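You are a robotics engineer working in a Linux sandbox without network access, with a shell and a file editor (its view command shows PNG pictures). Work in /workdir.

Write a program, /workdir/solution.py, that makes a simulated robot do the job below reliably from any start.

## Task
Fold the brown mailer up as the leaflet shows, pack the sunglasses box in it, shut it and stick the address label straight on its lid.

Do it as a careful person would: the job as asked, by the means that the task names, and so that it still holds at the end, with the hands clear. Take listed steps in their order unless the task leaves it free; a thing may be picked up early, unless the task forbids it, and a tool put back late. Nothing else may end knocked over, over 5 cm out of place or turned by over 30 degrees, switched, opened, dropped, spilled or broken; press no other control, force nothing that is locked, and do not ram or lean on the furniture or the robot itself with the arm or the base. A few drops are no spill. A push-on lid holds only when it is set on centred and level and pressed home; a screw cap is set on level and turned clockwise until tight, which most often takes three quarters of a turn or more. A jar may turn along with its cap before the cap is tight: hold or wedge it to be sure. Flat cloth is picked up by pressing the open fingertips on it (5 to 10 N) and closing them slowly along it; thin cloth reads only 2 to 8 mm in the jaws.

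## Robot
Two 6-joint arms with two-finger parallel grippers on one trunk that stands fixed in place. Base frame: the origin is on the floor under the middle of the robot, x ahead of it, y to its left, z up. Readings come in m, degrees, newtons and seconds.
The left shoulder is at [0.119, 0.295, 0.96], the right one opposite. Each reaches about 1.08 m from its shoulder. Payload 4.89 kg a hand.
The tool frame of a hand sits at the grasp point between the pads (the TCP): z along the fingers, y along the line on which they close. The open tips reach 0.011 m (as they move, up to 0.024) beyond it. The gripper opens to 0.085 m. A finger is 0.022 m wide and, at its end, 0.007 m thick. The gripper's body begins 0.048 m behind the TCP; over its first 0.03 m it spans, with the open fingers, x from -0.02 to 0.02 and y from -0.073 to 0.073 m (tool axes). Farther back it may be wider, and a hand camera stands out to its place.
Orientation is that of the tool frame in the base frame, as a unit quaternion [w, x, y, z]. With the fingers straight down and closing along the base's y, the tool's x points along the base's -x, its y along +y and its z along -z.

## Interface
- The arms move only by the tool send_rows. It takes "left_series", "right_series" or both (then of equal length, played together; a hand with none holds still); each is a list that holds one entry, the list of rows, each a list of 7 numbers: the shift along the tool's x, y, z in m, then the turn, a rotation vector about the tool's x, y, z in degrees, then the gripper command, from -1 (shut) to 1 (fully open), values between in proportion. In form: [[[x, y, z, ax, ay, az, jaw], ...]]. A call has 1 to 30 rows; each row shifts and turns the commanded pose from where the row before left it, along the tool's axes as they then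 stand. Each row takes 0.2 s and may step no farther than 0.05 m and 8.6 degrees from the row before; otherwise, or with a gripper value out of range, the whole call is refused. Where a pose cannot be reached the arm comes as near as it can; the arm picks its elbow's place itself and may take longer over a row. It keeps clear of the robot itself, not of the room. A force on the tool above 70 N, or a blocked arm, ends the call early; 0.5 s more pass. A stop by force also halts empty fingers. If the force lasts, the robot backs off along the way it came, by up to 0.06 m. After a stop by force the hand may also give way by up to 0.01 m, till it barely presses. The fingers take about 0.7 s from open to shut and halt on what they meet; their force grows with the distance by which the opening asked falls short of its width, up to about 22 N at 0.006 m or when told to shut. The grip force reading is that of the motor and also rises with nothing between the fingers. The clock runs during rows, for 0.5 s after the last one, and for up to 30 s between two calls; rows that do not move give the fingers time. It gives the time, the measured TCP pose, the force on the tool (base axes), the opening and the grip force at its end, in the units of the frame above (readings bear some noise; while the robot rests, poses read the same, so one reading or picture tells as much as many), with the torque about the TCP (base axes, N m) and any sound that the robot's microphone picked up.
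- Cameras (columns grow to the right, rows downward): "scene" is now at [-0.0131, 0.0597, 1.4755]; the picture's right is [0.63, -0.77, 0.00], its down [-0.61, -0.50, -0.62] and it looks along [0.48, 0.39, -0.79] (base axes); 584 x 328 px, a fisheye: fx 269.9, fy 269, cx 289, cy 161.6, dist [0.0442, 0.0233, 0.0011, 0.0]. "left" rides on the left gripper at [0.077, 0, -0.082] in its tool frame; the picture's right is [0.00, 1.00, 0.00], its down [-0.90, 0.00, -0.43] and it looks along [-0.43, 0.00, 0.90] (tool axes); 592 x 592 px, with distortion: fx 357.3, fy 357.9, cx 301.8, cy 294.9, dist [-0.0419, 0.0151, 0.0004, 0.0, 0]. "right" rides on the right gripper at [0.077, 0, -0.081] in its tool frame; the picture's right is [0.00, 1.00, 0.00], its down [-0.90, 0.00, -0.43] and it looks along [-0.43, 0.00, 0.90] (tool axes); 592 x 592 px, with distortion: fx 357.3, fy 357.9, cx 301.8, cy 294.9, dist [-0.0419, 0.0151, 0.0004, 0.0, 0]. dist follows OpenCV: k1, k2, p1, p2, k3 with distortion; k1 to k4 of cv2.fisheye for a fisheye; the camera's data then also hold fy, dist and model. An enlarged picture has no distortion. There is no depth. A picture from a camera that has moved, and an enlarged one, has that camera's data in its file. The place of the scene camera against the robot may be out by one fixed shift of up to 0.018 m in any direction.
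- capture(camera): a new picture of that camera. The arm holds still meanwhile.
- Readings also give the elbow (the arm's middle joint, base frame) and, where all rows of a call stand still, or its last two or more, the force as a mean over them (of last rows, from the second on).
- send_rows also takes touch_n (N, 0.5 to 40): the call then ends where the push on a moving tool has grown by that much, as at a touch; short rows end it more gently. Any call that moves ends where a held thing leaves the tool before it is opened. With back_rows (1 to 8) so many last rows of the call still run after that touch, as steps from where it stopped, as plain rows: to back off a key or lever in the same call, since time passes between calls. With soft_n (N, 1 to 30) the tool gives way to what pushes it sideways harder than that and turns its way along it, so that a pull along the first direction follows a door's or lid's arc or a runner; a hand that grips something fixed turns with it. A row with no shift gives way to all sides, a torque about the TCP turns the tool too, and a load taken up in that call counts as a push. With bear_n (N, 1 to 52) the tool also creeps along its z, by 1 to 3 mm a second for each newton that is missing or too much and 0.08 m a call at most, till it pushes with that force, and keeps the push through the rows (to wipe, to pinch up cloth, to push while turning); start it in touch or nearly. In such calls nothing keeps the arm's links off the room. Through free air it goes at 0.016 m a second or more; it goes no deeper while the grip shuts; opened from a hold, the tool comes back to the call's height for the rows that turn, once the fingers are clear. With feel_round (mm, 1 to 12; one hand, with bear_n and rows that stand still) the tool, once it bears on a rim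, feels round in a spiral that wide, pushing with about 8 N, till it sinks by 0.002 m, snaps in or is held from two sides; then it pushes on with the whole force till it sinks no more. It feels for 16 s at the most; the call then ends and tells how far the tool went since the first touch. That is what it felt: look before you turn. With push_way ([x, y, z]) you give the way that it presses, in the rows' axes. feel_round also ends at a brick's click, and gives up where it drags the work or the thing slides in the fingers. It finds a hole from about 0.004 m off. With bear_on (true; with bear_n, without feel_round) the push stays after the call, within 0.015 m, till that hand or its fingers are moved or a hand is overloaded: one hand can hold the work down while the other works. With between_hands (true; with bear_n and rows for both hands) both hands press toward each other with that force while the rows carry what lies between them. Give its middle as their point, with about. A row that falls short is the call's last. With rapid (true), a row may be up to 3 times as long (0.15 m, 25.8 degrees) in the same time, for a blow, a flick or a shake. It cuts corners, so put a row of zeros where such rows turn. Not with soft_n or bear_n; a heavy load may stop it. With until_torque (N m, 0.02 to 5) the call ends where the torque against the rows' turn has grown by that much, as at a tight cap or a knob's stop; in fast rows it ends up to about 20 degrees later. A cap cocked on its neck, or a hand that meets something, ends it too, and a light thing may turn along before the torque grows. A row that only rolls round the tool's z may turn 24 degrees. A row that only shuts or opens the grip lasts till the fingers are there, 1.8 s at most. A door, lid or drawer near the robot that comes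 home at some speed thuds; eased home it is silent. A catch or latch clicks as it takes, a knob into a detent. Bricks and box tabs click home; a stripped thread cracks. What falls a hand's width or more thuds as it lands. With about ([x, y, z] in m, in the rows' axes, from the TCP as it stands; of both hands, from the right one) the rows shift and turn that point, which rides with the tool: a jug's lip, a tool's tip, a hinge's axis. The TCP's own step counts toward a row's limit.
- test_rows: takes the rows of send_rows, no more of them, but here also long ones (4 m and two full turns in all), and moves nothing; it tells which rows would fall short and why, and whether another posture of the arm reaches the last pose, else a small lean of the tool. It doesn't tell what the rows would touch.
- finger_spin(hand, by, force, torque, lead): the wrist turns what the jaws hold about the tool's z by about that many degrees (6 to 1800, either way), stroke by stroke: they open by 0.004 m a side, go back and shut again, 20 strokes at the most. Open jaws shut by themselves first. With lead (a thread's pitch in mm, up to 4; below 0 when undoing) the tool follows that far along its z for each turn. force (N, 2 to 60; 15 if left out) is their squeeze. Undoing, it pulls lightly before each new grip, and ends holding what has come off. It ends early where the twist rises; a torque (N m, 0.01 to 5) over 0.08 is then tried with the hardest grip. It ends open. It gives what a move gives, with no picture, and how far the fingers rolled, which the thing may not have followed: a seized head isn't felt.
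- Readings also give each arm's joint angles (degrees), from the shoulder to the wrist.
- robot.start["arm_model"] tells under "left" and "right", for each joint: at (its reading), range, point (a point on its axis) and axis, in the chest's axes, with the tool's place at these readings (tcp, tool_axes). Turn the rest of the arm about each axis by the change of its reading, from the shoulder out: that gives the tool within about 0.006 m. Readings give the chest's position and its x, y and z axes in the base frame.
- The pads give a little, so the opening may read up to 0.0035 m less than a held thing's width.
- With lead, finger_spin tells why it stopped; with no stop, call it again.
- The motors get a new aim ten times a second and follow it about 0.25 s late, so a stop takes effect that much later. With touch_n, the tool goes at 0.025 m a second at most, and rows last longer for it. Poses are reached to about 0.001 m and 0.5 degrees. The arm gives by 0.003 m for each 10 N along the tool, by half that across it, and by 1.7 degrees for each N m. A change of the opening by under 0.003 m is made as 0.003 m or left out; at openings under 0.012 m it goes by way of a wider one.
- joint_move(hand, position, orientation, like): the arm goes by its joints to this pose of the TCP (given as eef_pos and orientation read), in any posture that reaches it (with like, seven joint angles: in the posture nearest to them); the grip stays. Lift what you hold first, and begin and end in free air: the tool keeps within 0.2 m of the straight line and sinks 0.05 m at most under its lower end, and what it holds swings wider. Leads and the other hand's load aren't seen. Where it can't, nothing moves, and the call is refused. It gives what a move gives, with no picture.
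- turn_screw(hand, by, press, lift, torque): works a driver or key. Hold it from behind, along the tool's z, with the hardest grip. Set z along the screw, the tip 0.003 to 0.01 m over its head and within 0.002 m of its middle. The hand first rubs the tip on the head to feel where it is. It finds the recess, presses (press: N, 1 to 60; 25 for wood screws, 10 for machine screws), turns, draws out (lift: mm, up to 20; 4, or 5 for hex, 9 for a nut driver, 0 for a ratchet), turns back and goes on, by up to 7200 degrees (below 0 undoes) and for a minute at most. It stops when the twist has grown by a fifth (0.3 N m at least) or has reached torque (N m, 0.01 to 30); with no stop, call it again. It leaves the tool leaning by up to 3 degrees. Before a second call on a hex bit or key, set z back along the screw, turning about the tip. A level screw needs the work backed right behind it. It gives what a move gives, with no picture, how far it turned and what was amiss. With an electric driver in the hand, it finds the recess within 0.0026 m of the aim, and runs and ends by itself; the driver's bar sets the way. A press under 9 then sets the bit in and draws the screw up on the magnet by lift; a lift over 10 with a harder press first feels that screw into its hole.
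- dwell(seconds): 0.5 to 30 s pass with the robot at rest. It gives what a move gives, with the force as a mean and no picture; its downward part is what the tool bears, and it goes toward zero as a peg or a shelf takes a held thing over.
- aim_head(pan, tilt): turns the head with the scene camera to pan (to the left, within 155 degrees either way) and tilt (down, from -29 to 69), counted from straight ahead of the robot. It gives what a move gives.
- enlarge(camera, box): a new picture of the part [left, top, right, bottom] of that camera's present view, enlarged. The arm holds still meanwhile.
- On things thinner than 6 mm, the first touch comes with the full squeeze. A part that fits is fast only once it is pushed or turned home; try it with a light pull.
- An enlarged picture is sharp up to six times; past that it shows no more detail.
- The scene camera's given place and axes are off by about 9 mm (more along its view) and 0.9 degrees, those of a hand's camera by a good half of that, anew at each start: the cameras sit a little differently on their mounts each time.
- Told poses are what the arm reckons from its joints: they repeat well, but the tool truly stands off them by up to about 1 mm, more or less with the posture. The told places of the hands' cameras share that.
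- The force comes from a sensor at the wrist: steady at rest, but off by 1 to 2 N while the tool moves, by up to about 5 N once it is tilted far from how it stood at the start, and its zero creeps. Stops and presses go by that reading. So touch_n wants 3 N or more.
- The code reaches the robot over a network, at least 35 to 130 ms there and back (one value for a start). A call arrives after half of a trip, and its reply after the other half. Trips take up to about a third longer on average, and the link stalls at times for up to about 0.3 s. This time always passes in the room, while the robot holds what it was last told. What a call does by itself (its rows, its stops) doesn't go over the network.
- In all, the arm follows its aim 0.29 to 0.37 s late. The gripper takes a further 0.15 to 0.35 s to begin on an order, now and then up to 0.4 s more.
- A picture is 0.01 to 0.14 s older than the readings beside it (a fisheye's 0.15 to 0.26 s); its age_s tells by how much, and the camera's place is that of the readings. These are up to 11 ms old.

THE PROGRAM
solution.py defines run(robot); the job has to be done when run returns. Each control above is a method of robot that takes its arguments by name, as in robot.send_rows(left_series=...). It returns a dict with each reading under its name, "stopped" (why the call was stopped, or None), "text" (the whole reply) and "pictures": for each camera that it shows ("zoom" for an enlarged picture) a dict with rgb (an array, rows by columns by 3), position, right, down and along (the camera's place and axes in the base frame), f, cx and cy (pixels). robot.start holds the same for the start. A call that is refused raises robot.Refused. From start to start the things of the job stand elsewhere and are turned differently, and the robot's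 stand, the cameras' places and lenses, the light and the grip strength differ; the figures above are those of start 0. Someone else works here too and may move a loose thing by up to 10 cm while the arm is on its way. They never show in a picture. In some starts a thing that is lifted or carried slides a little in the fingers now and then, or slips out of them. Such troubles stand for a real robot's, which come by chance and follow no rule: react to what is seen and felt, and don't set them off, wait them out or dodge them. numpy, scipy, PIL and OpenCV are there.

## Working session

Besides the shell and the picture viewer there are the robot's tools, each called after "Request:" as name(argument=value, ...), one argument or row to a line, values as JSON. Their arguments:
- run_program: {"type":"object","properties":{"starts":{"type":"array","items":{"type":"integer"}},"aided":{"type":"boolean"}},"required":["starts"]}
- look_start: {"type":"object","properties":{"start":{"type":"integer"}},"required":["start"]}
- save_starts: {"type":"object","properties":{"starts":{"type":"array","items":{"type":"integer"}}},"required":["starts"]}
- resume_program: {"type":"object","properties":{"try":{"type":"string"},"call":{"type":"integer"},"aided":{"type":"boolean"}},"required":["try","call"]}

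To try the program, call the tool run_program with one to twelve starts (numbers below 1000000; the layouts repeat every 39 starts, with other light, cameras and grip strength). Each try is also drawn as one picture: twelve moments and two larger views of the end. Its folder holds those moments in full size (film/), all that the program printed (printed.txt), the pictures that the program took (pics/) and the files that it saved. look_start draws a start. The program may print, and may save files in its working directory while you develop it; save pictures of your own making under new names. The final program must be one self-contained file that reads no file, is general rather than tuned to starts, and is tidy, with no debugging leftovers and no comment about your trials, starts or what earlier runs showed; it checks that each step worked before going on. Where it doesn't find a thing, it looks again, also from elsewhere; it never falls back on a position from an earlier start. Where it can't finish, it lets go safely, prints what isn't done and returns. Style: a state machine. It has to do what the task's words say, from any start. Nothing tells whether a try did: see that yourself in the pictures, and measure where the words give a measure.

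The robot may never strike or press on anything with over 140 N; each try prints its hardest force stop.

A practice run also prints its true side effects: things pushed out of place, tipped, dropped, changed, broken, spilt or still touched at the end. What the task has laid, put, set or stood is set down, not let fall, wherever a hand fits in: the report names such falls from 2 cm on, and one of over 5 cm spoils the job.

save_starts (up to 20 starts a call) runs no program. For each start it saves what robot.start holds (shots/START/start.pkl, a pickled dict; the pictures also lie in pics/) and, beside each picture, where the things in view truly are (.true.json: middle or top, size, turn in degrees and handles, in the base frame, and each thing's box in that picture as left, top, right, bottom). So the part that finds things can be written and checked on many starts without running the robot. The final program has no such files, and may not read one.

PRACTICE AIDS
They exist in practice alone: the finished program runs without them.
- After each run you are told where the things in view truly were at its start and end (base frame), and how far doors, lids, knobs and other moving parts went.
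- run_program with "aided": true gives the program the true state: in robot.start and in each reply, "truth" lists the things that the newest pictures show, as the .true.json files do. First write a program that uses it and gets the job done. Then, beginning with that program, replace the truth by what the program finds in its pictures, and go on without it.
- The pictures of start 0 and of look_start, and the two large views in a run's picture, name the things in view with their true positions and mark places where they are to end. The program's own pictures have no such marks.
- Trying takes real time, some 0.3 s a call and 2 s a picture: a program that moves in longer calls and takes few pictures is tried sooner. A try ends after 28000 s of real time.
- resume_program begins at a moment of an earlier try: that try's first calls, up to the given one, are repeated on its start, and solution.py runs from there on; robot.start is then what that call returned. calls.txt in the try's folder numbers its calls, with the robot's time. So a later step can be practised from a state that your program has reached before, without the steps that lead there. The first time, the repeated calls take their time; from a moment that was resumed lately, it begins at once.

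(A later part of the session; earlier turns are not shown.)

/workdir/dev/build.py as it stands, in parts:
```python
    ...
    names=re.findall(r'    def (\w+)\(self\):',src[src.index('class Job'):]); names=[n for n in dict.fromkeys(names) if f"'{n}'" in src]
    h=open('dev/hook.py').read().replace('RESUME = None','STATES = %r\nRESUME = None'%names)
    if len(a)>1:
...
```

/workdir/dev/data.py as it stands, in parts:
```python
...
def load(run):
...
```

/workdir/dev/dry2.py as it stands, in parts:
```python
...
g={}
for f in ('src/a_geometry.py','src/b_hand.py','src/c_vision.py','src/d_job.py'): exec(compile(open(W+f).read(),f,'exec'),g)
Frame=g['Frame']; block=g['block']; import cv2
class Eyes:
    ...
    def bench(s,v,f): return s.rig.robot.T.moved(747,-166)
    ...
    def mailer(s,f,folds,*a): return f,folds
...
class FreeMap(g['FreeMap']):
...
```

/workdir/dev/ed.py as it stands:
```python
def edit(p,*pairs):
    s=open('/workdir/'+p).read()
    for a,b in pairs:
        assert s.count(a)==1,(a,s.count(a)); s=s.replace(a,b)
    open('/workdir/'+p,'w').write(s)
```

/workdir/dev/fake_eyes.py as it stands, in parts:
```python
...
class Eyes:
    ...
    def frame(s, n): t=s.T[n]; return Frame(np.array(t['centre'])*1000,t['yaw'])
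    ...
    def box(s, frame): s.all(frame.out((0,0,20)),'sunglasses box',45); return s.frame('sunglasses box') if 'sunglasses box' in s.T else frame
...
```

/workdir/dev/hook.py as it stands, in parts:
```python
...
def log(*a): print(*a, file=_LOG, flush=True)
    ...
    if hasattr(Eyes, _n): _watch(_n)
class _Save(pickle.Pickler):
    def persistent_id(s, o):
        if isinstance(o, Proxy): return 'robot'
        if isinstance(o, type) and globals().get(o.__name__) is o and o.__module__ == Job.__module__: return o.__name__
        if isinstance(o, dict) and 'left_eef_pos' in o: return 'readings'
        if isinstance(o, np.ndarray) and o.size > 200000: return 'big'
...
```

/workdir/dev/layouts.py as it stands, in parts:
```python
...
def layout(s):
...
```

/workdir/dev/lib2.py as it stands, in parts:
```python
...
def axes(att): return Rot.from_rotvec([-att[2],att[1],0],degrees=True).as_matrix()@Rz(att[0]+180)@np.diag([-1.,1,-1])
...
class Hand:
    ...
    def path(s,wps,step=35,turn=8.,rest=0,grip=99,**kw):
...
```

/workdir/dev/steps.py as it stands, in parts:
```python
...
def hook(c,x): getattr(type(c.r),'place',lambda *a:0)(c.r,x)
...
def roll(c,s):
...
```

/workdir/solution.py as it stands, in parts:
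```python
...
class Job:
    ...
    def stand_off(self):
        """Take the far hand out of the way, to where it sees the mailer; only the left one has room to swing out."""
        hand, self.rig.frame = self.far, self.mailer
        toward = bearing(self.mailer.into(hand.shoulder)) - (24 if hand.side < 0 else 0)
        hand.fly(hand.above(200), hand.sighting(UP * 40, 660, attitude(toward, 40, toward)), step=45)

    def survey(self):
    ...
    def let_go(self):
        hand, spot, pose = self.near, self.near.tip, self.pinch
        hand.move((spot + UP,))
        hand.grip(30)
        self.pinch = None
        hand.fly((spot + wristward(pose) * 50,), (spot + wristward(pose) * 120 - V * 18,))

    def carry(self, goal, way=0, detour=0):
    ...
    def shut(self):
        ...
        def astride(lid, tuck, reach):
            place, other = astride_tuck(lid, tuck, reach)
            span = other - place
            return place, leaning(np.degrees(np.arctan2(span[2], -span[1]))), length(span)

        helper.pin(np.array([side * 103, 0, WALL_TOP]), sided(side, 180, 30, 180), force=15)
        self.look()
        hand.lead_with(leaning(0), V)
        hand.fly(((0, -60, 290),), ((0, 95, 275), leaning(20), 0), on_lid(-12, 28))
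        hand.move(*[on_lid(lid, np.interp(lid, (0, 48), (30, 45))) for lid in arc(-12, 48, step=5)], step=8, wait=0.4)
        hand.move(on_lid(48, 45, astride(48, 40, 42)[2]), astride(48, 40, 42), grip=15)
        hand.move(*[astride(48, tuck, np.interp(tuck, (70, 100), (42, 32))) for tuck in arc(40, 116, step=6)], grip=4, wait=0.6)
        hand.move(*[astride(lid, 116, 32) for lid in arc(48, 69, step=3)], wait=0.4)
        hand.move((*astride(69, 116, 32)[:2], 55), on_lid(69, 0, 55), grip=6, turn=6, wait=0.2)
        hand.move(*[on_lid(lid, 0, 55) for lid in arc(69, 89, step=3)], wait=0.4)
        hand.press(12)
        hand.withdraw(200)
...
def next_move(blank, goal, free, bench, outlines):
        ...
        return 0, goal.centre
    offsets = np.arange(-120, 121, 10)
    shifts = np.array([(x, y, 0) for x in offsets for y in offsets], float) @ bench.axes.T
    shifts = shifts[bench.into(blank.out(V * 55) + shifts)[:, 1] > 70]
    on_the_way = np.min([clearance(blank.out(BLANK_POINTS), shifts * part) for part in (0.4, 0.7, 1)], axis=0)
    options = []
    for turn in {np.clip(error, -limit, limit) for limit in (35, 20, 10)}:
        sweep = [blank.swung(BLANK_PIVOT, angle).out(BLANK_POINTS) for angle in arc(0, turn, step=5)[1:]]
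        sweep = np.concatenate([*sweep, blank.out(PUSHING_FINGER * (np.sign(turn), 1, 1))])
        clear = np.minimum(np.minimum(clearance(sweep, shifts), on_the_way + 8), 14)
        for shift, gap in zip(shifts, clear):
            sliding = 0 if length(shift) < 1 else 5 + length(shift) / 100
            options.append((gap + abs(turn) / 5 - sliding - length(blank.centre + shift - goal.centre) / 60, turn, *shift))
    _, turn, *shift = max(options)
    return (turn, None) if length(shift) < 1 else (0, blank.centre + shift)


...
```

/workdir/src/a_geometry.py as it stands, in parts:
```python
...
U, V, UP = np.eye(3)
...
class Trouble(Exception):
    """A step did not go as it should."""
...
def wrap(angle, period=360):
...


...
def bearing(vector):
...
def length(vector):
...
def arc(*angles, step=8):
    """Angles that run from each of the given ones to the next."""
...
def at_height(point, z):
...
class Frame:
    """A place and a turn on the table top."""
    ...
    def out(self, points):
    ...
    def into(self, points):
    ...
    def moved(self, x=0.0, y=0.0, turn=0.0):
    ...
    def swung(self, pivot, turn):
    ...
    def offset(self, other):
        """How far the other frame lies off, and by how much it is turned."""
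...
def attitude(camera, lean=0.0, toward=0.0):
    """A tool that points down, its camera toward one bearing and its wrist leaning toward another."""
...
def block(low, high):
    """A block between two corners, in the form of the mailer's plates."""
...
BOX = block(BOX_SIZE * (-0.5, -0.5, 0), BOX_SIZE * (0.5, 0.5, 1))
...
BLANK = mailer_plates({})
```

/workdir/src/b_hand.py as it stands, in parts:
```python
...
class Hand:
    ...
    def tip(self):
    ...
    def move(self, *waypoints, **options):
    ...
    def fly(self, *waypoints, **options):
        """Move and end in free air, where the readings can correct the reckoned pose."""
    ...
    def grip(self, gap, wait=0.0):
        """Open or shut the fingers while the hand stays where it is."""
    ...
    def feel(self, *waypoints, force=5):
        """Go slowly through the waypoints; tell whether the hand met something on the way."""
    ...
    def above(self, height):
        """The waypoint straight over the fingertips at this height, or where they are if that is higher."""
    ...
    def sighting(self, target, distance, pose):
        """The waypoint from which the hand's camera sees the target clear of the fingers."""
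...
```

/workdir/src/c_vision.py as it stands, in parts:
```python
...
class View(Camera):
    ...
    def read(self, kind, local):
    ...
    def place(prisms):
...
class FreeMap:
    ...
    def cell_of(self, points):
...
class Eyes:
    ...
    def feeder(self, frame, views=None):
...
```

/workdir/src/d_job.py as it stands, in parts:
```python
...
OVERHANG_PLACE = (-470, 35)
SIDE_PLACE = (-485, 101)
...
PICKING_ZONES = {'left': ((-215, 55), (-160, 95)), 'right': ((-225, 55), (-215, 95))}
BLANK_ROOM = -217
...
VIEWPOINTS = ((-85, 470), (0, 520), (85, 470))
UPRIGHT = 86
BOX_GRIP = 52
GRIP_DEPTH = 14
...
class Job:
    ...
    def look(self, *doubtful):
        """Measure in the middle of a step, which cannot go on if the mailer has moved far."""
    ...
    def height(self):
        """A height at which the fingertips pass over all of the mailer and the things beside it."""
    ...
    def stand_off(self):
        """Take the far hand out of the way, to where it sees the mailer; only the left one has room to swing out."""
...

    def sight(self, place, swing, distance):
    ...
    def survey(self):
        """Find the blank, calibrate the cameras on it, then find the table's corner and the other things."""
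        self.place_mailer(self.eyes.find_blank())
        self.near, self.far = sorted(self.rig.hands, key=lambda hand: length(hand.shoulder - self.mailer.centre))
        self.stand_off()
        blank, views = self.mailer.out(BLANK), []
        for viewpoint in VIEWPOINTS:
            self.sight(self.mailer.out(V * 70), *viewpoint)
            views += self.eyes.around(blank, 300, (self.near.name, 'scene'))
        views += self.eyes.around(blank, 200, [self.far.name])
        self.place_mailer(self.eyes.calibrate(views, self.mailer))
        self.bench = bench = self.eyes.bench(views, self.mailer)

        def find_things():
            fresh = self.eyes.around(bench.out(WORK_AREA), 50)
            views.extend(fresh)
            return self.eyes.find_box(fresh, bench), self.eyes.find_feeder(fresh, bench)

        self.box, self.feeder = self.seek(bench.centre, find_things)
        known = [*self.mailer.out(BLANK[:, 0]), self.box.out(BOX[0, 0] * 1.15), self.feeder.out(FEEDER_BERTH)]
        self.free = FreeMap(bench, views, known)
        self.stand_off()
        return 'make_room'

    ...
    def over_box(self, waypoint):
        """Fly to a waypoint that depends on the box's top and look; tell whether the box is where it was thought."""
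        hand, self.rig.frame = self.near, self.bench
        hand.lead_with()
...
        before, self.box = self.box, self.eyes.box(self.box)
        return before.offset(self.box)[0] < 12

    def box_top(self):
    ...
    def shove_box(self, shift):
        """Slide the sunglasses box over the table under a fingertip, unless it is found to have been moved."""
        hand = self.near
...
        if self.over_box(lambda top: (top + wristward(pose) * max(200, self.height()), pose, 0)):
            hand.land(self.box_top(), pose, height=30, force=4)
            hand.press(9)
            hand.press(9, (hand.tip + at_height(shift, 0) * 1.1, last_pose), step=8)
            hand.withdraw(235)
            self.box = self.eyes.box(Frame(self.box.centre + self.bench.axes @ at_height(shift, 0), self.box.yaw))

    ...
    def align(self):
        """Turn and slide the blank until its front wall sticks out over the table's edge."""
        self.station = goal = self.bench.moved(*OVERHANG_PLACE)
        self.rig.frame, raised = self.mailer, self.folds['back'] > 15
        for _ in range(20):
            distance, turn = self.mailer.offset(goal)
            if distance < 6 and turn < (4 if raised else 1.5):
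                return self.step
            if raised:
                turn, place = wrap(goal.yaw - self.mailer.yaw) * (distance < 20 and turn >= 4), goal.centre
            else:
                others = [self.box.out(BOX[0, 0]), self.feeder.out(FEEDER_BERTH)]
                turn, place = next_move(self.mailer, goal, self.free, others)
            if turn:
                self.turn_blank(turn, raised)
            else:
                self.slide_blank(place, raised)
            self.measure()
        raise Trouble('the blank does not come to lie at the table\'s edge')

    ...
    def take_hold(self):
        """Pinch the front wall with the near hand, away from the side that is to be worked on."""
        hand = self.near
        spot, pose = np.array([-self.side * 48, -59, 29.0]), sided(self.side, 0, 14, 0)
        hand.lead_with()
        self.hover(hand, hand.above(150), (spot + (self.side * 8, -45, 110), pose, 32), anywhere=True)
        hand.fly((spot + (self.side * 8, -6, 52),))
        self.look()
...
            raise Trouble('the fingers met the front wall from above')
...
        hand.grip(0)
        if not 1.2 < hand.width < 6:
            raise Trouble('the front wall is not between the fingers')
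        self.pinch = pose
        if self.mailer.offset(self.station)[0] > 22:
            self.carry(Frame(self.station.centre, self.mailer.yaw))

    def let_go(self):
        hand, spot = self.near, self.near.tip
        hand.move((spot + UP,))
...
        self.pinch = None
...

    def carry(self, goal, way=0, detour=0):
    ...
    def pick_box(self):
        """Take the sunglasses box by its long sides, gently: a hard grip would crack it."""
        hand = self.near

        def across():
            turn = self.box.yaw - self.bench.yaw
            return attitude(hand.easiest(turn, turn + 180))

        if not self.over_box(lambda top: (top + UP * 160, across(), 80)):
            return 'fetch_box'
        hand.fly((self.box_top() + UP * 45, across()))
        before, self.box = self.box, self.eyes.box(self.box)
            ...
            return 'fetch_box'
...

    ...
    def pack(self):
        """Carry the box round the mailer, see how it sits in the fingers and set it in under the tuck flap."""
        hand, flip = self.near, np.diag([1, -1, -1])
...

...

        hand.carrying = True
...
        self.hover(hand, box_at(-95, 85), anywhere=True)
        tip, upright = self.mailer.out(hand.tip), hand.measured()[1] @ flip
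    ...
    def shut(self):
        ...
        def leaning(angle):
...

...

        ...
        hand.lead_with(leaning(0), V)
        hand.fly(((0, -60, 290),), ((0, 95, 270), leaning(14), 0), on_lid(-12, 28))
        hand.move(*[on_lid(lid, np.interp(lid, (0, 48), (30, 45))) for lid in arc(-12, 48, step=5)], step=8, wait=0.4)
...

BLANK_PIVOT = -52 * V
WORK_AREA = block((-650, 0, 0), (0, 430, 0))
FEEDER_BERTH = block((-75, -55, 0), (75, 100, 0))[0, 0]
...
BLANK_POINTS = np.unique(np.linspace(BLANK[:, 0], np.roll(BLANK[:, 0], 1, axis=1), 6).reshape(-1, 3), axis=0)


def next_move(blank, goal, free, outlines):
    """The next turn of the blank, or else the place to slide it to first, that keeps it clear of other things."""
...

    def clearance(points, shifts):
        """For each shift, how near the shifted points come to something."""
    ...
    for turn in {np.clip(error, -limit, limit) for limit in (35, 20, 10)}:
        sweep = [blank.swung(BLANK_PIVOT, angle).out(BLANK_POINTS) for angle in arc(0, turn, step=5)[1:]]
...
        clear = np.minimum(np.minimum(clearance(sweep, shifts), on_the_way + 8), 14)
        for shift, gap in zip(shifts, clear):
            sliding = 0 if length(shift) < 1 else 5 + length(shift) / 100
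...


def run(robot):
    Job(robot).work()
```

```bash
cd /workdir && python - <<'E'
import sys; sys.path.insert(0,'dev')
from ed import edit
edit('src/d_job.py',
("PACKING_PLACE = (-444, 180)","PACKING_PLACE = (-444, 165)"),
("""        hand, self.rig.frame = self.far, self.mailer
        toward = bearing(self.mailer.into(hand.shoulder)) - (24 if hand.side < 0 else 0)
        hand.fly(hand.above(200), hand.sighting(UP * 40, 660, attitude(toward, 40, toward)), step=45)
""","""        hand, self.rig.frame, target = self.far, self.mailer, UP * 40
        if self.bench:
            target = self.mailer.into(self.bench.out((*SIDE_PLACE, 40)))
        toward = bearing(self.mailer.into(hand.shoulder) - target) - (24 if hand.side < 0 else 0)
        hand.fly(hand.above(200), hand.sighting(target, 660, attitude(toward, 40, toward)), step=45)
"""),
("""        self.free = FreeMap(bench, views, known)
""","""        self.free = FreeMap(bench, views, known)
        self.stand_off()
"""),
("""        hand.fly(hand.above(self.height() + 20), waypoint(self.box_top()))
""","""        place, pose, gap = waypoint(self.box_top())
        past_mailer = at_height(0.3 * hand.tip + 0.7 * place, max(place[2], self.height() + 20))
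        hand.fly(hand.above(self.height() + 20), (past_mailer, pose, gap), (place,))
"""),
("""        pose, last_pose = (attitude(300, 33, 205),) * 2 if hand.side > 0 else (attitude(240, 12, 225), attitude(240))
""","""        pose = last_pose = attitude(300, 33, 205) if hand.side > 0 else attitude(240, 20, 225)
        if hand.side < 0 and self.folds['back'] > 15:
            pose, last_pose = attitude(240, 12, 225), attitude(240)
"""),
("(top + UP * self.height(), across(), 80)","(top + UP * 160, across(), 80)"),
("""(spot + (self.side * 8, -45, 110), pose, 40), anywhere=True)
        hand.fly((spot + (self.side * 8, -6, 52),))
        self.look()
        if hand.feel((spot + (self.side * 4, -2, 35),), (spot,), force=8):
            raise Trouble('the fingers met the front wall from above')
        hand.grip(0)
""","""(spot + (self.side * 8, -45, 110), pose, 32), anywhere=True)
        hand.fly((spot + (self.side * 8, -6, 52),))
        self.look()
        if hand.feel((spot + (self.side * 8, -2, 40),), (spot + (self.side * 8, -2, 0),), force=8):
            raise Trouble('the fingers met the front wall from above')
        hand.move((spot + self.side * 8 * U, pose, 14), (spot,), grip=6, wait=0.4)
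        hand.grip(0)
"""),
("""        hand.grip(30)
        self.pinch = None
        hand.fly((spot + (self.side * 8, -4, 52),), (spot + (self.side * 8, -45, 110),))
""","""        hand.grip(14, wait=0.4)
        self.pinch = None
        hand.fly((spot + (self.side * 8, 0, 1),), (spot + (self.side * 8, -2, 1), None, 28), (spot + (self.side * 8, -4, 52),),
                 (spot + (self.side * 8, -45, 110),), grip=7)
"""),
("""        if hand.tip[2] < 60:
            beside = np.array([205, np.clip(hand.tip[1], -80, 40), 42])
            hand.fly(hand.above(42), (beside,), (at_height(beside, 105),), step=20)
            hand.fly(((170, -75, 110), pose), step=25)
""","""        hand.fly(hand.above(105), step=20)
        if hand.tip[0] > 150 and hand.tip[1] > -60:
            hand.fly(((205, 20, 105),), ((165, -70, 110), pose), step=25)
"""),
("Carry the box low round the mailer,","Carry the box round the mailer,"),
("((0, 95, 275), leaning(20), 0)","((0, 95, 270), leaning(14), 0)"),
("PUSHING_FINGER = block((94, 236, 0), (128, 276, 0))[0, 0]","PUSHING_HAND = block((85, 236, 0), (128, 322, 0))[0, 0]"),
("PUSHING_FINGER * (np","PUSHING_HAND * (np"),
)
E
time python dev/dry2.py 8 3 17 9 11 19 22 | cut -c1-170
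```

```text
The label lies 0.0 degrees from straight.
8 calls 246 time 698 [-464.   60.] 10 [-470.   35.] skew [203, 0, 0]
The label lies 0.0 degrees from straight.
3 calls 280 time 784 [-399.   94.] -35 [-383.   65.] -10 -10 [-396.   42.] -20 [-414.   36.] -35 -4 [-470.   35.] skew [203, 0, 0]
The label lies 0.0 degrees from straight.
17 calls 304 time 814 [-385.  222.] -10 [-400.  170.] -10 [-424.   77.] [-414.   47.] -10 [-437.   52.] -10 [-459.   56.] -10 [-470.   39.] -13 [-470.   35.] skew [181, 0
The label lies 0.0 degrees from straight.
9 calls 263 time 739 [-483.  103.] 10 [-430.   29.] 35 2 [-470.   35.] skew [171, 0, 0]
The label lies 0.0 degrees from straight.
11 calls 232 time 672 [-470.   35.] skew [174, 0, 0]
The label lies 0.0 degrees from straight.
19 calls 292 time 800 [-384.   89.] [-374.   59.] -10 [-389.   87.] -10 [-413.  123.] -10 [-435.   38.] -10 [-467.   32.] -21 [-470.   35.] skew [203, 0, 0]
The label lies 0.0 degrees from straight.
22 calls 273 time 765 [-400.  118.] -35 [-375.   49.] -20 [-385.   34.] -20 [-450.   34.] -25 [-470.   35.] skew [177, 0, 0]
hold_down:214<raise_f r table -2(19,3+)
hold_down:214<raise_f l table -2(11,22+)
over_box:274<pick_bo l reach 1(11)
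turn_blank:351<align l teal -16(9)
turn_blank:353<align l teal -14(9)
lift_back:381 l table -3(8,19+)
lift_back:381 r table -3(9,11+)
raise_front:459 r block/rwing 5(19,8+)
raise_front:459 l block/lwing 5(11,17+)
take_hold:473<present r link/lwing 4(3,8+)
take_hold:473<present l link/rwing 4(22,9+)
take_hold:475<present r link/lwing -1(19,8+)
take_hold:475<present l link/rwing -1(17,11+)
take_hold:477<present r link/lwing -4(19,8+)
take_hold:477<present l link/rwing -4(17,11+)
take_hold:478<present r link/lwing -2(19,8+)
take_hold:478<present l link/rwing -2(17,11+)
let_go:487<face_fr r link/lwing -2(19,3+)
let_go:487<face_fr l link/rwing -2(17,11+)
let_go:488<face_fr r link/lwing -4(19,3+)
let_go:488<face_fr l link/rwing -4(17,11+)
let_go:490<face_fr r link/lwing -0(19,3+)
let_go:490<face_fr l link/rwing -0(17,11+)
fold_ears:541 r arms 14(17,22)
fold_ears:543 r arms 27(17,22)
fold_ears:544 r arms 21(17,22+); reach 6(17)
fold_ears:545 r arms 27(17,22)
raise_side:568 l slab 22(3,19+)
raise_side:568 r slab 28(22)
roll_side:591 l arms 19(19,3+)
roll_side:591 r arms 19(11,22+); reach 4(17)
roll_side:595 l arms 24(3,19+)
roll_side:595 r arms 24(22,17+); reach 6(17)
roll_side:615 r reach 5(17)
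crease_tuck:634 l link/rwing 4(19,8+)
crease_tuck:634 r link/lwing 4(9,17+)
fold_wing:662 l link/lid -1(19,8+); pad/lid 1(19,8)
fold_wing:662 r link/lid -1(11,22+); pad/lid 1(11,22+)
fold_wing:663 l pad/lid 1(19,8+); link/lid -1(19,8+)
fold_wing:663 r pad/lid 1(11,22+); link/lid -1(11,22+)
face_front:687 r link/lwing -2(19,8+)
face_front:687 l link/rwing -2(17,11+)
pack:745 r TEAL/feeder 8(3)
pack:752 r link/tuck -5(19,3+)
pack:752 l link/tuck -5(17,11+)
pack:753 r link/tuck -4(8,3+); arm/card 8(3,8+); link/lid 1(3,19+); link/fw -2(8,3+)
pack:753 l link/tuck -4(22,17+); arm/card 8(17,22+); link/lid 1(17,22+); link/fw -2(9,22+)
pack:757 r link/lid -2(3,19+); arm/card 8(3,8+)
pack:757 l link/lid -2(17,22+); arm/card 8(17,22+)
pack:758 r link/fw -0(8,3+); arm/card 9(3,8+); link/lid 4(8,3+); pad/fw 1(19,3+)
pack:758 l link/fw -0(9,22+); arm/card 9(17,22+); link/lid 4(17,22+); pad/fw 1(9,11+)
shut:784 l reach 4(11)
shut:788 r pad/fw -2(19,8+)
shut:788 l pad/fw -2(17,9+)
peel_label:827 r wall 19(8)
real	1m1.865s
user	1m0.069s
sys	0m1.005s
```

```bash
cd /workdir && python - <<'E'
import sys; sys.path.insert(0,'dev')
from ed import edit
edit('src/d_job.py',
("""BLANK_PIVOT = -52 * V
""","""def edge_points(polygons):
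    return np.unique(np.linspace(polygons, np.roll(polygons, 1, axis=1), 6).reshape(-1, 3), axis=0)


BLANK_PIVOT = -52 * V
"""),
("PUSHING_HAND = block((85, 236, 0), (128, 322, 0))[0, 0]","PUSHING_HAND = edge_points(block((85, 236, 0), (128, 322, 0))[0])"),
("BLANK_POINTS = np.unique(np.linspace(BLANK[:, 0], np.roll(BLANK[:, 0], 1, axis=1), 6).reshape(-1, 3), axis=0)","BLANK_POINTS = edge_points(BLANK[:, 0])"),
("        for _ in range(20):\n            distance, turn","        for _ in range(30):\n            distance, turn"),
)
E
python dev/dry2.py 9 0 | cut -c1-170 | grep -v "link/\|pad/"; python dev/build.py real stop=lift_back; wc solution.py
```

```text
The label lies 0.0 degrees from straight.
9 calls 262 time 737 [-483.  123.] 10 [-470.   69.] 10 [-448.   33.] 27 skew [171, 0, 0]
The label lies 0.0 degrees from straight.
0 calls 272 time 754 [-506.  108.] 10 [-483.  144.] 10 [-460.  140.] 10 [-448.   54.] 22 [-470.   35.] skew [174, 0, 0]
hold_down:214<raise_f l table -2(9,0)
turn_blank:353<align l feeder -0(9)
turn_blank:355<align l feeder 2(9)
lift_back:381 r table -3(0,9)
raise_front:459 l block/lwing 5(0,9)
fold_ears:544 r arms 26(0,9)
raise_side:568 r slab 37(0)
roll_side:591 r arms 19(9,0)
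roll_side:595 r arms 24(0,9)
 1919 10938 93201 solution.py
```

```bash
cd /workdir && python - <<'E'
import sys; sys.path.insert(0,'dev')
from ed import edit
edit('src/d_job.py',
("""        sweep = [blank.swung(BLANK_PIVOT, angle).out(BLANK_POINTS) for angle in arc(0, turn, step=5)[1:]]
        sweep = np.concatenate([*sweep, blank.out(PUSHING_HAND * (np.sign(turn), 1, 1))])
        clear = np.minimum(np.minimum(clearance(sweep, shifts), on_the_way + 8), 14)
""","""        sweep = np.concatenate([blank.swung(BLANK_PIVOT, angle).out(BLANK_POINTS) for angle in arc(0, turn, step=5)[1:]])
        for_hand = clearance(blank.out(PUSHING_HAND * (np.sign(turn), 1, 1)), shifts)
        clear = np.min([clearance(sweep, shifts), on_the_way + 8, for_hand, 3 * for_hand], axis=0).clip(max=14)
"""))
E
python dev/dry2.py 9 3 17| cut -c1-200 | grep  "calls\|align"; python dev/build.py real stop=lift_back
```

```text
9 calls 262 time 737 [-483.  123.] 10 [-470.   69.] 10 [-448.   33.] 27 skew [171, 0, 0]
3 calls 296 time 814 [-399.   94.] -35 [-383.   65.] -10 [-370.   84.] -10 [-376.   42.] -10 [-391.   39.] -10 [-414.   36.] -35 -4 [-470.   35.] skew [203, 0, 0]
17 calls 304 time 814 [-375.  222.] -10 [-390.  170.] [-390.   50.] -10 [-404.   37.] -10 [-427.   52.] -10 [-459.   56.] -10 [-470.   39.] -13 [-470.   35.] skew [181, 0, 0]
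turn_blank:353<align l feeder -0(9)
turn_blank:355<align l feeder 2(9)
```

Request:
run_program(
  starts=[41,39],
)

```text
start 41: the program ran to its end; ended at 55 s after 42 calls; force stops 0; side effects: none; picture: runs/044_start41/film.png
truly, at the start (base frame, m): brown mailer middle [0.529, -0.215, 0.741], turned -86.0 degrees; sunglasses box middle [0.608, -0.525, 0.758], turned -19.0 degrees; brown mailer inside top [0.533, -0.215, 0.743], turned -86.0 degrees; address label middle [0.771, -0.518, 0.815], turned -73.0 degrees; brown mailer left wall top middle [0.519, -0.05, 0.741], turned to 0.0 degrees (shut 90.0, open 0.0); brown mailer left outer wall middle [0.521, -0.085, 0.741], turned to -0.0 degrees (shut 90.0, open 0.0); brown mailer left inner wall middle [0.517, -0.016, 0.741], turned to 0.0 degrees (shut 90.0, open 0.0); brown mailer left back ear middle [0.611, -0.089, 0.741], turned to 0.0 degrees (shut 90.0, open 0.0); ear grip middle [0.613, 0.093, 0.764], turned -90.0 degrees; brow pad middle [0.543, 0.093, 0.754], turned -90.0 degrees; brown mailer right front ear middle [0.448, -0.341, 0.741], turned to -0.0 degrees (shut 90.0, open 0.0); brown mailer left front ear middle [0.433, -0.1, 0.741], turned to -0.0 degrees (shut 90.0, open 0.0); side shield middle [0.686, 0.093, 0.772], turned -90.0 degrees; brown mailer left lid wing middle [0.702, -0.094, 0.741], turned to 0.0 degrees (shut 90.0, open 0.0); left sport temple middle [0.766, 0.099, 0.816], turned -90.0 degrees; brown mailer back wall middle [0.62, -0.209, 0.741], turned to -0.0 degrees (shut 90.0, open 0.0)
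truly, at the end (base frame, m): brown mailer middle [0.485, -0.176, 0.742], turned -90.0 degrees; sunglasses box middle [0.608, -0.525, 0.758], turned -19.0 degrees; brown mailer inside top [0.489, -0.176, 0.743], turned -90.0 degrees; address label middle [0.771, -0.518, 0.815], turned -73.0 degrees; brown mailer back wall middle [0.575, -0.176, 0.742], turned to -0.0 degrees (shut 90.0, open 0.0); brown mailer front wall middle [0.394, -0.176, 0.742], turned to 0.0 degrees (shut 90.0, open 0.0); brown mailer left outer wall middle [0.485, -0.046, 0.742], turned to 0.0 degrees (shut 90.0, open 0.0); brown mailer left back ear middle [0.574, -0.055, 0.742], turned to 0.0 degrees (shut 90.0, open 0.0); brown mailer right outer wall middle [0.484, -0.306, 0.742], turned to 0.0 degrees (shut 90.0, open 0.0); brown mailer right back ear middle [0.574, -0.297, 0.742], turned to 0.0 degrees (shut 90.0, open 0.0); brown mailer left wall top middle [0.485, -0.011, 0.742], turned to 0.0 degrees (shut 90.0, open 0.0); brown mailer left front ear middle [0.396, -0.055, 0.742], turned to 0.0 degrees (shut 90.0, open 0.0); brown mailer lid middle [0.664, -0.176, 0.741], turned to 0.0 degrees (shut 90.0, open 0.0); brown mailer right front ear middle [0.395, -0.297, 0.742], turned to 0.0 degrees (shut 90.0, open 0.0); brown mailer right wall top middle [0.484, -0.341, 0.742], turned to -0.0 degrees (shut 90.0, open 0.0); brown mailer left lid wing middle [0.665, -0.066, 0.742], turned to 0.0 degrees (shut 90.0, open 0.0)
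truly, parts that move: brown mailer left wall top turns from 90 (shut) to 0 (open) degrees: 0 at the start, 0 to 0 on the way, 0 at the end; brown mailer left outer wall turns from 90 (shut) to 0 (open) degrees: -0 at the start, -0 to -0 on the way, 0 at the end; brown mailer left inner wall turns from 90 (shut) to 0 (open) degrees: 0 at the start, 0 to 0 on the way, 0 at the end; brown mailer left back ear turns from 90 (shut) to 0 (open) degrees: 0 at the start, 0 to 0 on the way, 0 at the end; brown mailer right front ear turns from 90 (shut) to 0 (open) degrees: -0 at the start, -0 to -0 on the way, 0 at the end; brown mailer left front ear turns from 90 (shut) to 0 (open) degrees: -0 at the start, -0 to -0 on the way, 0 at the end; brown mailer left lid wing turns from 90 (shut) to 0 (open) degrees: 0 at the start, 0 to 0 on the way, 0 at the end; brown mailer back wall turns from 90 (shut) to 0 (open) degrees: -0 at the start, -0 to -0 on the way, -0 at the end
0 survey; 20 make_room; 20 align; 42 lift_back;

start 39: the program ran to its end; ended at 240 s after 190 calls; force stops 0; side effects: none; picture: runs/044_start39/film.png
truly, at the start (base frame, m): brown mailer middle [0.581, 0.401, 0.741], turned -97.0 degrees; sunglasses box middle [0.827, 0.114, 0.758], turned -112.0 degrees; brown mailer inside top [0.585, 0.401, 0.743], turned -97.0 degrees; address label middle [0.967, 0.177, 0.815], turned -49.0 degrees; left sport temple middle [0.543, 0.682, 0.816], turned -45.0 degrees; side shield middle [0.49, 0.622, 0.772], turned -45.0 degrees; right sport temple middle [0.49, 0.735, 0.816], turned -45.0 degrees; ear grip middle [0.438, 0.57, 0.764], turned -45.0 degrees; brown mailer left wall top middle [0.602, 0.565, 0.741], turned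 to 0.0 degrees (shut 90.0, open 0.0); brown mailer left outer wall middle [0.598, 0.53, 0.741], turned to -0.0 degrees (shut 90.0, open 0.0); brown mailer left inner wall middle [0.606, 0.599, 0.741], turned to 0.0 degrees (shut 90.0, open 0.0); brown mailer left front ear middle [0.508, 0.533, 0.741], turned to -0.0 degrees (shut 90.0, open 0.0); side shield middle [0.43, 0.683, 0.772], turned -45.0 degrees; brown mailer left back ear middle [0.685, 0.51, 0.741], turned to 0.0 degrees (shut 90.0, open 0.0); brow pad middle [0.389, 0.52, 0.754], turned -45.0 degrees; ear grip middle [0.378, 0.631, 0.764], turned -45.0 degrees
truly, at the end (base frame, m): brown mailer middle [0.537, 0.288, 0.741], turned -46.0 degrees; sunglasses box middle [0.827, 0.114, 0.758], turned -112.0 degrees; brown mailer inside top [0.54, 0.291, 0.743], turned -46.0 degrees; address label middle [0.967, 0.177, 0.815], turned -49.0 degrees; brown mailer back wall middle [0.602, 0.351, 0.742], turned to -0.0 degrees (shut 90.0, open 0.0); brown mailer front wall middle [0.473, 0.225, 0.742], turned to 0.0 degrees (shut 90.0, open 0.0); brown mailer left back ear middle [0.517, 0.437, 0.742], turned to 0.0 degrees (shut 90.0, open 0.0); brown mailer left outer wall middle [0.447, 0.381, 0.742], turned to 0.0 degrees (shut 90.0, open 0.0); brown mailer right back ear middle [0.686, 0.263, 0.742], turned to 0.0 degrees (shut 90.0, open 0.0); brown mailer right outer wall middle [0.628, 0.195, 0.742], turned to 0.0 degrees (shut 90.0, open 0.0); brown mailer lid middle [0.666, 0.413, 0.741], turned to -0.0 degrees (shut 90.0, open 0.0); brown mailer left wall top middle [0.423, 0.406, 0.742], turned to -0.0 degrees (shut 90.0, open 0.0); brown mailer left front ear middle [0.389, 0.313, 0.742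], turned to 0.0 degrees (shut 90.0, open 0.0); brown mailer right wall top middle [0.652, 0.17, 0.742], turned to 0.0 degrees (shut 90.0, open 0.0); brown mailer right front ear middle [0.558, 0.139, 0.742], turned to 0.0 degrees (shut 90.0, open 0.0); brown mailer left lid wing middle [0.59, 0.493, 0.742], turned to 0.0 degrees (shut 90.0, open 0.0)
truly, parts that move: brown mailer left wall top turns from 90 (shut) to 0 (open) degrees: 0 at the start, 0 to 0 on the way, -0 at the end; brown mailer left outer wall turns from 90 (shut) to 0 (open) degrees: -0 at the start, -0 to -0 on the way, 0 at the end; brown mailer left inner wall turns from 90 (shut) to 0 (open) degrees: 0 at the start, 0 to 0 on the way, 0 at the end; brown mailer left front ear turns from 90 (shut) to 0 (open) degrees: -0 at the start, -0 to -0 on the way, 0 at the end; brown mailer left back ear turns from 90 (shut) to 0 (open) degrees: 0 at the start, 0 to 0 on the way, 0 at the end; brown mailer front wall turns from 90 (shut) to 0 (open) degrees: 0 at the start, 0 to 0 on the way, 0 at the end; brown mailer back wall turns from 90 (shut) to 0 (open) degrees: -0 at the start, -0 to -0 on the way, -0 at the end; brown mailer right outer wall turns from 90 (shut) to 0 (open) degrees: -0 at the start, -0 to -0 on the way, 0 at the end
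0 survey; 20 make_room; 20 align; 190 lift_back;
```

```bash
cd /workdir; cut -c1-170 runs/044_start41/log.txt; echo; grep "SEE" runs/044_start39/log.txt | cut -c1-150
```

```text
===== survey 0
4 SEE find_blank [530 -227 -87] cpu2.1 | 
5 t9 stand_off:1090<survey:1113 l 17 tip [-396 -62 425] F [1 -0 1] w85.2  
6 t12 sight:1096<survey:1116 r 12 tip [-4 13 363] F [0 -0 0] w85.2  
9 t16 sight:1096<survey:1116 r 13 tip [26 -15 407] F [-0 1 0] w85.2  
12 t19 sight:1096<survey:1116 r 13 tip [35 25 363] F [0 0 0] w85.2  
15 SEE calibrate [529 -214 -87] cpu0.5 | 
15 SEE bench [447 -646 -90] cpu0.3 | 
16 t23 sight:1096<seek:1102 r 14 tip [108 -74 447] F [-0 1 1] w85.2  
19 SEE box [-122 161 71] cpu0.0 | 
19 SEE find_box [-122 161 71] cpu0.7 | 
19 SEE feeder [-130 324 17] cpu0.2 | 
19 SEE find_feeder [-130 324 17] cpu4.1 | 
20 t30 stand_off:1090<survey:1130 l 4 tip [-443 -64 425] F [1 0 2] w85.2  
===== make_room 20
===== align 20
21 t34 hover:1065<over_blank:1194 r 17 tip [-108 256 130] F [0 0 0] w0.0  
24 SEE mailer [-433 81 4]  cpu0.2 | 
25 t36 turn_blank:1218<align:1183 r 5 tip [-109 256 13] F [0 0 0] w0.0  
26 t38 turn_blank:1220<align:1183 r 8 tip [-75 261 0] F [-1 0 0] w0.0  
27 t40 turn_blank:1222<align:1183 r 7 tip [-83 262 150] F [-0 1 -1] w0.0  
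30 SEE mailer [-429 81 1]  cpu0.2 | 
31 t43 hover:1065<over_blank:1194 r 9 tip [-0 34 133] F [-0 1 0] w0.0  
34 SEE mailer [-428 81 1]  cpu0.2 | 
35 t45 slide_blank:1203<align:1185 r 4 tip [0 35 28] F [-0 0 0] w0.0  
36 t48 slide_blank:1203<align:1185 r 9 tip [-0 35 3] F [0 1 1] w0.0 stopped in row 9 touch 
37 t50 slide_blank:1204<align:1185 r 8 tip [-0 35 2] F [1 -3 16] w0.0  
38 t53 slide_blank:1205<align:1185 r 10 tip [-52 -19 3] F [7 6 15] w0.0  
39 t54 slide_blank:1206<align:1185 r 6 tip [-54 -23 144] F [-0 -0 -1] w0.0  
42 SEE mailer [-472 37 -0]  cpu0.2 | 
===== lift_back 42

4 SEE find_blank [567 422 -97] cpu2.2 | 
15 SEE calibrate [582 401 -97] cpu0.6 | 
15 SEE bench [844 -73 -45] cpu0.3 | 
19 SEE box [-144 120 113] cpu0.0 | 
19 SEE find_box [-144 120 113] cpu0.8 | 
19 SEE feeder [-90 264 -4] cpu0.0 | 
19 SEE find_feeder [-90 264 -4] cpu3.5 | 
24 SEE mailer [-522 147 -52]  cpu0.2 | 
32 SEE mailer [-500 170 -52]  cpu0.2 | 
36 SEE mailer [-500 170 -52]  cpu0.2 | 
42 SEE mailer [-501 182 -43]  cpu0.2 | 
46 SEE mailer [-501 182 -43]  cpu0.2 | 
54 SEE mailer [-478 58 -42]  cpu0.2 | 
58 SEE mailer [-478 58 -42]  cpu0.2 | 
66 SEE mailer [-475 142 -43]  cpu0.2 | 
70 SEE mailer [-475 143 -43]  cpu0.2 | 
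78 SEE mailer [-472 206 -44]  cpu0.2 | 
82 SEE mailer [-472 206 -44]  cpu0.2 | 
90 SEE mailer [-483 206 -44]  cpu0.2 | 
94 SEE mailer [-483 207 -44]  cpu0.2 | 
100 SEE mailer [-486 219 -34]  cpu0.2 | 
104 SEE mailer [-486 219 -34]  cpu0.2 | 
112 SEE mailer [-454 179 -34]  cpu0.2 | 
116 SEE mailer [-454 180 -34]  cpu0.2 | 
122 SEE mailer [-464 183 -25]  cpu0.2 | 
126 SEE mailer [-464 183 -25]  cpu0.2 | 
134 SEE mailer [-430 61 -24]  cpu0.2 | 
138 SEE mailer [-430 62 -24]  cpu0.2 | 
144 SEE mailer [-455 63 -1]  cpu0.2 | 
148 SEE mailer [-455 62 -2]  cpu0.2 | 
156 SEE mailer [-469 35 -2]  cpu0.2 | 
160 SEE mailer [-469 35 -2]  cpu0.2 | 
168 SEE mailer [-457 36 -2]  cpu0.2 | 
172 SEE mailer [-456 37 -2]  cpu0.2 | 
178 SEE mailer [-458 37 -1]  cpu0.2 | 
182 SEE mailer [-458 36 -1]  cpu0.2 | 
190 SEE mailer [-472 35 -1]  cpu0.2 | 
```

```bash
cd /workdir && cat > dev/st.py <<'E'
"""load a saved Job state offline: exec this, then J=state('044_start39','020')"""
import sys,glob,pickle,io; sys.path.insert(0,'/workdir/dev')
for _f in ('a_geometry','b_hand','c_vision','d_job'): exec(compile(open(f'/workdir/src/{_f}.py').read(),_f,'exec'))
np.set_printoptions(precision=1,suppress=True,linewidth=220)
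def state(run,pre):
    f=sorted(glob.glob(f'/workdir/runs/{run}/state_{pre}*.pkl'))[0]
    class Load(pickle.Unpickler):
        def persistent_load(s,k): return {'robot':None,'readings':None,'big':None}.get(k,globals().get(k))
    return Load(open(f,'rb')).load()
def freemap(J,frames=(),k=3):
    im=np.dstack([J.free.cells*200+30]*3).astype(np.uint8); im=cv2.resize(im,None,fx=k,fy=k,interpolation=cv2.INTER_NEAREST)
    def poly(P,c): cv2.polylines(im,[(J.free.cell_of(P)*k).astype(np.int32)],True,c,1)
    poly(J.box.out(BOX[0,0]),(255,128,0)); poly(J.feeder.out(FEEDER_BERTH),(0,0,255)); poly(J.bench.out(block((-900,0,0),(0,500,0))[0,0]),(255,0,0))
    for F in frames:
        for P in BLANK[:,0]: poly(F.out(P),(0,100,200))
    return im[::-1]
E
python - <<'E'
exec(open('/workdir/dev/st.py').read())
A=state('044_start39','020'); B=state('044_start41','020')
cv2.imwrite('/tmp/m.png',np.hstack([freemap(A,[A.mailer]),freemap(B,[B.mailer])]))
E
ls runs/044_start39/pics | head -30
```

```text
000_left.json
000_left.png
000_right.json
000_right.png
000_scene.json
000_scene.png
002_scene.json
002_scene.png
004_scene.json
004_scene.png
008_zoom.json
008_zoom.png
009_zoom.json
009_zoom.png
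011_zoom.json
011_zoom.png
012_zoom.json
012_zoom.png
015_zoom.json
015_zoom.png
016_zoom.json
016_zoom.png
017_zoom.json
017_zoom.png
020_zoom.json
020_zoom.png
021_zoom.json
021_zoom.png
022_zoom.json
022_zoom.png
```

View /tmp/m.png

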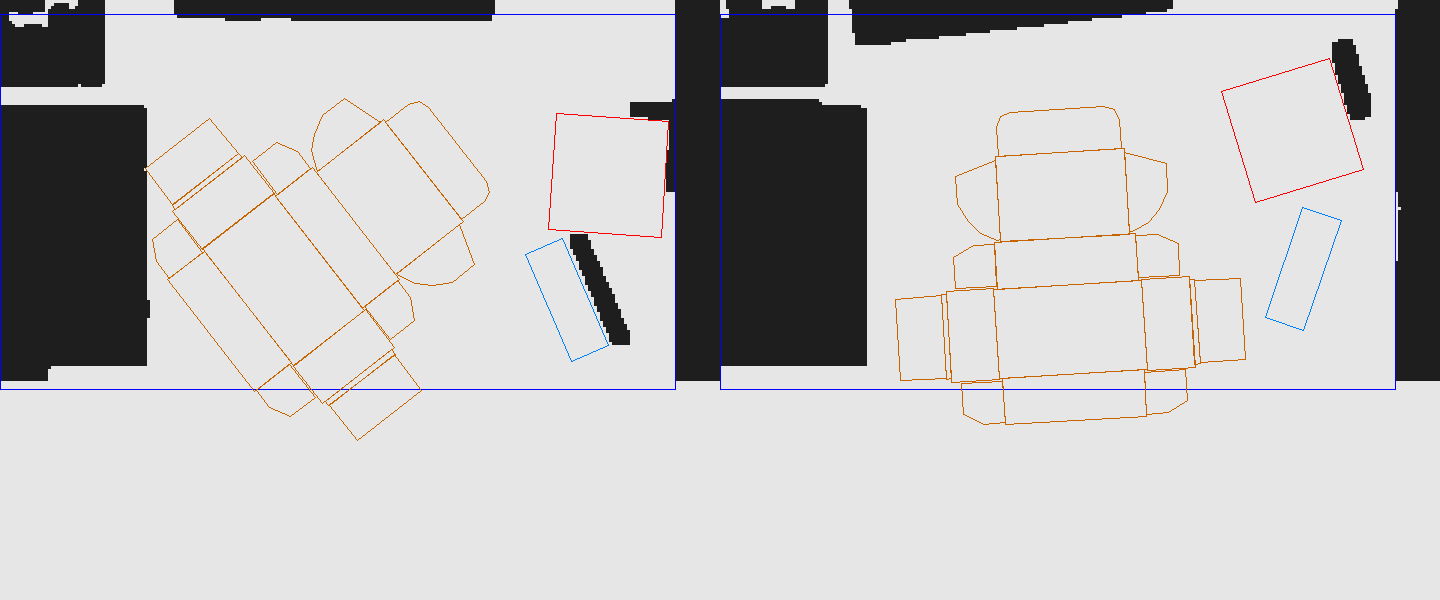

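```bash
cd /workdir && python - <<'E'
import sys; sys.path.insert(0,'dev')
from ed import edit
s=open('src/d_job.py').read()
a=s.index("def next_move("); b=s.index("def run(robot)")
s=s[:a]+'''def next_move(blank, goal, free, outlines, shoulder):
    """The first of the fewest turns and slides that lead the blank past the other things: (turn, place to slide to)."""
    error, bench, step = wrap(goal.yaw - blank.yaw), free.bench, 12
    if abs(error) < SQUARE_ENOUGH:
        return 0, goal.centre
    taken = (~free.cells).astype(np.uint8)
    for corners in outlines:
        cv2.fillPoly(taken, [free.cell_of(corners).astype(np.int32)], 1)
    room = (distance_transform_edt(1 - taken) - distance_transform_edt(taken)) * free.cell
    size = np.array([28, 30])
    cells = np.indices(size).reshape(2, -1).T
    here = np.clip((bench.into(blank.out(BLANK_PIVOT))[:2] - (-620, -40)) // step, 0, size - 1).astype(int)
    shifts = (cells - here) * step @ bench.axes.T[:2]
    halfway = (cells[:, None] + cells) // 2 @ (size[1], 1)
    slides = 1 + np.linalg.norm(shifts[:, None] - shifts, axis=-1) / 300

    def crowding(points):
        """For each shift, a cost that grows as the shifted points come near something."""
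        column, row = np.moveaxis(free.cell_of(points + shifts[:, None]), -1, 0)
        return np.maximum(0, 10 - map_coordinates(room, [row, column], order=1, mode='nearest').min(axis=1)) / 6

    turns = np.linspace(0, error, int(np.ceil(abs(error) / 5)) + 1)
    frames = [blank.swung(BLANK_PIVOT, turn) for turn in turns]
    risks = np.array([crowding(frame.out(BLANK_POINTS)) + 99 * (bench.into(frame.out(V * 55) + shifts)[:, 1] < 70) for frame in frames])
    remaining = np.empty_like(risks)
    remaining[-1] = np.linalg.norm(frames[-1].centre + shifts - goal.centre, axis=1) / 300
    for now in range(len(turns) - 2, -1, -1):
        hand = frames[now].out(PUSHING_HAND * (np.sign(error), 1, 1))
        too_far = np.linalg.norm((hand.mean(axis=0) + shifts - shoulder)[:, :2], axis=1) > 890
        by_turn = np.maximum.accumulate(risks[now + 1:now + 8]) + remaining[now + 1:now + 8]
        turning = 1 + 3 * crowding(hand) + 99 * too_far + by_turn.min(axis=0)
        sliding = slides + (risks[now][halfway] + risks[now]) / 2 + turning
        remaining[now] = np.minimum(turning, sliding.min(axis=1))
    here = here @ (size[1], 1)
    if turning[here] <= sliding[here].min():
        return turns[1 + by_turn[:, here].argmin()], None
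    return 0, blank.centre + shifts[sliding[here].argmin()]


'''+s[b:]
open('src/d_job.py','w').write(s)
edit('src/d_job.py',
("if distance < 6 and turn < (4 if raised else 1.5):","if distance < 6 and turn < SQUARE_ENOUGH:"),
("(distance < 20 and turn >= 4)","(distance < 20 and turn >= SQUARE_ENOUGH)"),
("next_move(self.mailer, goal, self.free, others)","next_move(self.mailer, goal, self.free, others, self.near.shoulder)"),
("UPRIGHT = 86\n","SQUARE_ENOUGH = 3\nUPRIGHT = 86\n"))
s=open('dev/hook.py').read()
s=s.replace("class _Save(","""def _args(name):
    real = getattr(Job, name)
    def method(self, *a):
        log('PLAN', name, _f(self.bench.into(a[0])) if name == 'slide_blank' else _f(np.atleast_1d(a[0]))); return real(self, *a)
    setattr(Job, name, method)
for _n in ('slide_blank', 'turn_blank', 'shove_box'): _args(_n)
class _Save(""")
open('dev/hook.py','w').write(s)
E
cat > /tmp/plan.py <<'E'
exec(open('/workdir/dev/st.py').read())
import time; from layouts import layout
J=state('044_start39','020'); B=J.bench; o=np.array([747,-166]); rng=np.random.default_rng(0)
cells=J.free.cells.copy(); cells[:190,110:222]=True
J.free.cells=cells; goal=B.moved(*OVERHANG_PLACE)
for s in range(39):
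    l=layout(s); fr=lambda p:B.moved(*(p[:2]-o),p[2])
    M,X,F=fr(l['M']),fr(l['B']),fr(l['L']); sh=B.out((*(l['bases'][l['fam']=='B']-o),0))
    left=B.into(X.out(BOX[0,0])).min(0)[0]
    if left<BLANK_ROOM-5: X=Frame(X.centre+B.axes@U*(BLANK_ROOM+12-left),X.yaw)
    out=[]; t0=time.time(); oth=[X.out(BOX[0,0]),F.out(FEEDER_BERTH)]
    taken=(~cells).astype(np.uint8)
    for c in oth: cv2.fillPoly(taken,[J.free.cell_of(c).astype(np.int32)],1)
    room=(distance_transform_edt(1-taken)-distance_transform_edt(taken))*4
    cl=lambda P:map_coordinates(room,J.free.cell_of(P).T[::-1],order=1,mode='nearest').min()
    c0=cl(M.out(BLANK_POINTS)); worst=wh=99
    for i in range(25):
        d,t=M.offset(goal)
        if d<6 and t<3: break
        t,p=next_move(M,goal,J.free,oth,sh)
        if t:
            wh=min(wh,cl(M.out(PUSHING_HAND*(np.sign(t),1,1)))); worst=min(worst,*[cl(M.swung(BLANK_PIVOT,a).out(BLANK_POINTS)) for a in arc(0,t,step=3)[1:]])
            M=M.swung(BLANK_PIVOT,t*rng.normal(.97,.04)).moved(*rng.normal(0,abs(t)/8,2)); out.append('%.0f'%t)
        else:
            w=p-M.centre; worst=min(worst,*[cl(M.out(BLANK_POINTS)+w*k) for k in (.25,.5,.75,1)]); M=Frame(p+np.r_[rng.normal(0,1+length(w)/30,2),0],M.yaw+rng.normal(0,.7)); out.append('(%.0f,%.0f)'%tuple(B.into(p)[:2]))
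    if len(out)>3 or worst<0: print(s,len(out),'c0 %.0f worst %.0f hand %.0f'%(c0,worst,wh),' '.join(out),'%.1fs'%(time.time()-t0))
E
python /tmp/plan.py
```

```text
0 9 c0 -5 worst -42 hand 11 (-514,196) 19 (-455,172) (-466,154) 5 (-446,129) 30 (-470,35) (-470,35) 1.6s
1 6 c0 6 worst -31 hand 8 (-355,64) -34 (-432,42) -27 (-470,35) (-470,35) 1.0s
3 10 c0 10 worst -62 hand 2 -25 (-399,95) -29 (-358,56) -34 (-430,24) (-426,40) (-424,29) -30 (-470,35) 3.0s
5 3 c0 -17 worst -0 hand 7 (-449,28) 21 (-470,35) 0.3s
6 4 c0 -2 worst -4 hand 31 (-448,184) 18 (-470,35) (-470,35) 0.3s
9 9 c0 -6 worst 4 hand 6 (-493,117) 5 (-473,98) 5 (-469,75) 10 (-439,45) 30 (-470,35) 1.9s
12 6 c0 7 worst -40 hand 11 (-368,69) -29 -33 (-459,23) -21 (-470,35) 1.4s
13 5 c0 -23 worst -11 hand 13 (-396,79) -15 (-443,75) -23 (-470,35) 0.7s
14 3 c0 -6 worst -3 hand 42 -15 (-470,35) (-470,35) 0.1s
15 5 c0 -10 worst 6 hand 13 (-396,136) -9 (-446,149) -25 (-470,35) 0.8s
16 4 c0 -7 worst 1 hand 83 (-451,76) -7 (-470,35) (-470,35) 0.2s
17 7 c0 -3 worst -55 hand 12 (-345,334) -34 (-417,51) (-417,31) -31 (-470,35) (-470,35) 1.3s
18 5 c0 -24 worst -18 hand 12 (-431,30) -5 (-454,21) -23 (-470,35) 0.7s
19 7 c0 19 worst -29 hand 13 (-346,53) -33 (-426,34) -5 (-441,32) -25 (-470,35) 1.3s
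22 11 c0 18 worst -7 hand 12 -15 (-409,72) -34 (-361,45) -5 (-372,35) -14 (-402,44) -34 (-470,35) (-470,35) 2.9s
23 7 c0 7 worst 7 hand 22 (-431,115) -5 (-456,73) (-446,27) (-440,29) -23 (-470,35) 1.0s
26 5 c0 6 worst 6 hand 10 (-442,19) (-453,110) 18 (-470,35) (-470,35) 0.4s
28 5 c0 -0 worst 6 hand 15 (-425,174) -5 (-443,21) -24 (-470,35) 0.7s
29 5 c0 -6 worst -27 hand 6 (-349,69) -33 (-422,23) -31 (-470,35) 1.0s
33 1 c0 -3 worst -3 hand 99 (-470,35) 0.0s
34 5 c0 -29 worst -8 hand 13 (-425,28) -5 (-446,27) -25 (-470,35) 0.6s
36 6 c0 -5 worst -29 hand 6 (-361,70) -29 -33 (-443,39) -24 (-470,35) 1.4s
37 3 c0 -25 worst -8 hand 69 (-457,69) -9 (-470,35) 0.2s
38 5 c0 -25 worst -12 hand 9 (-433,91) -4 (-454,67) -23 (-470,35) 0.6s
```

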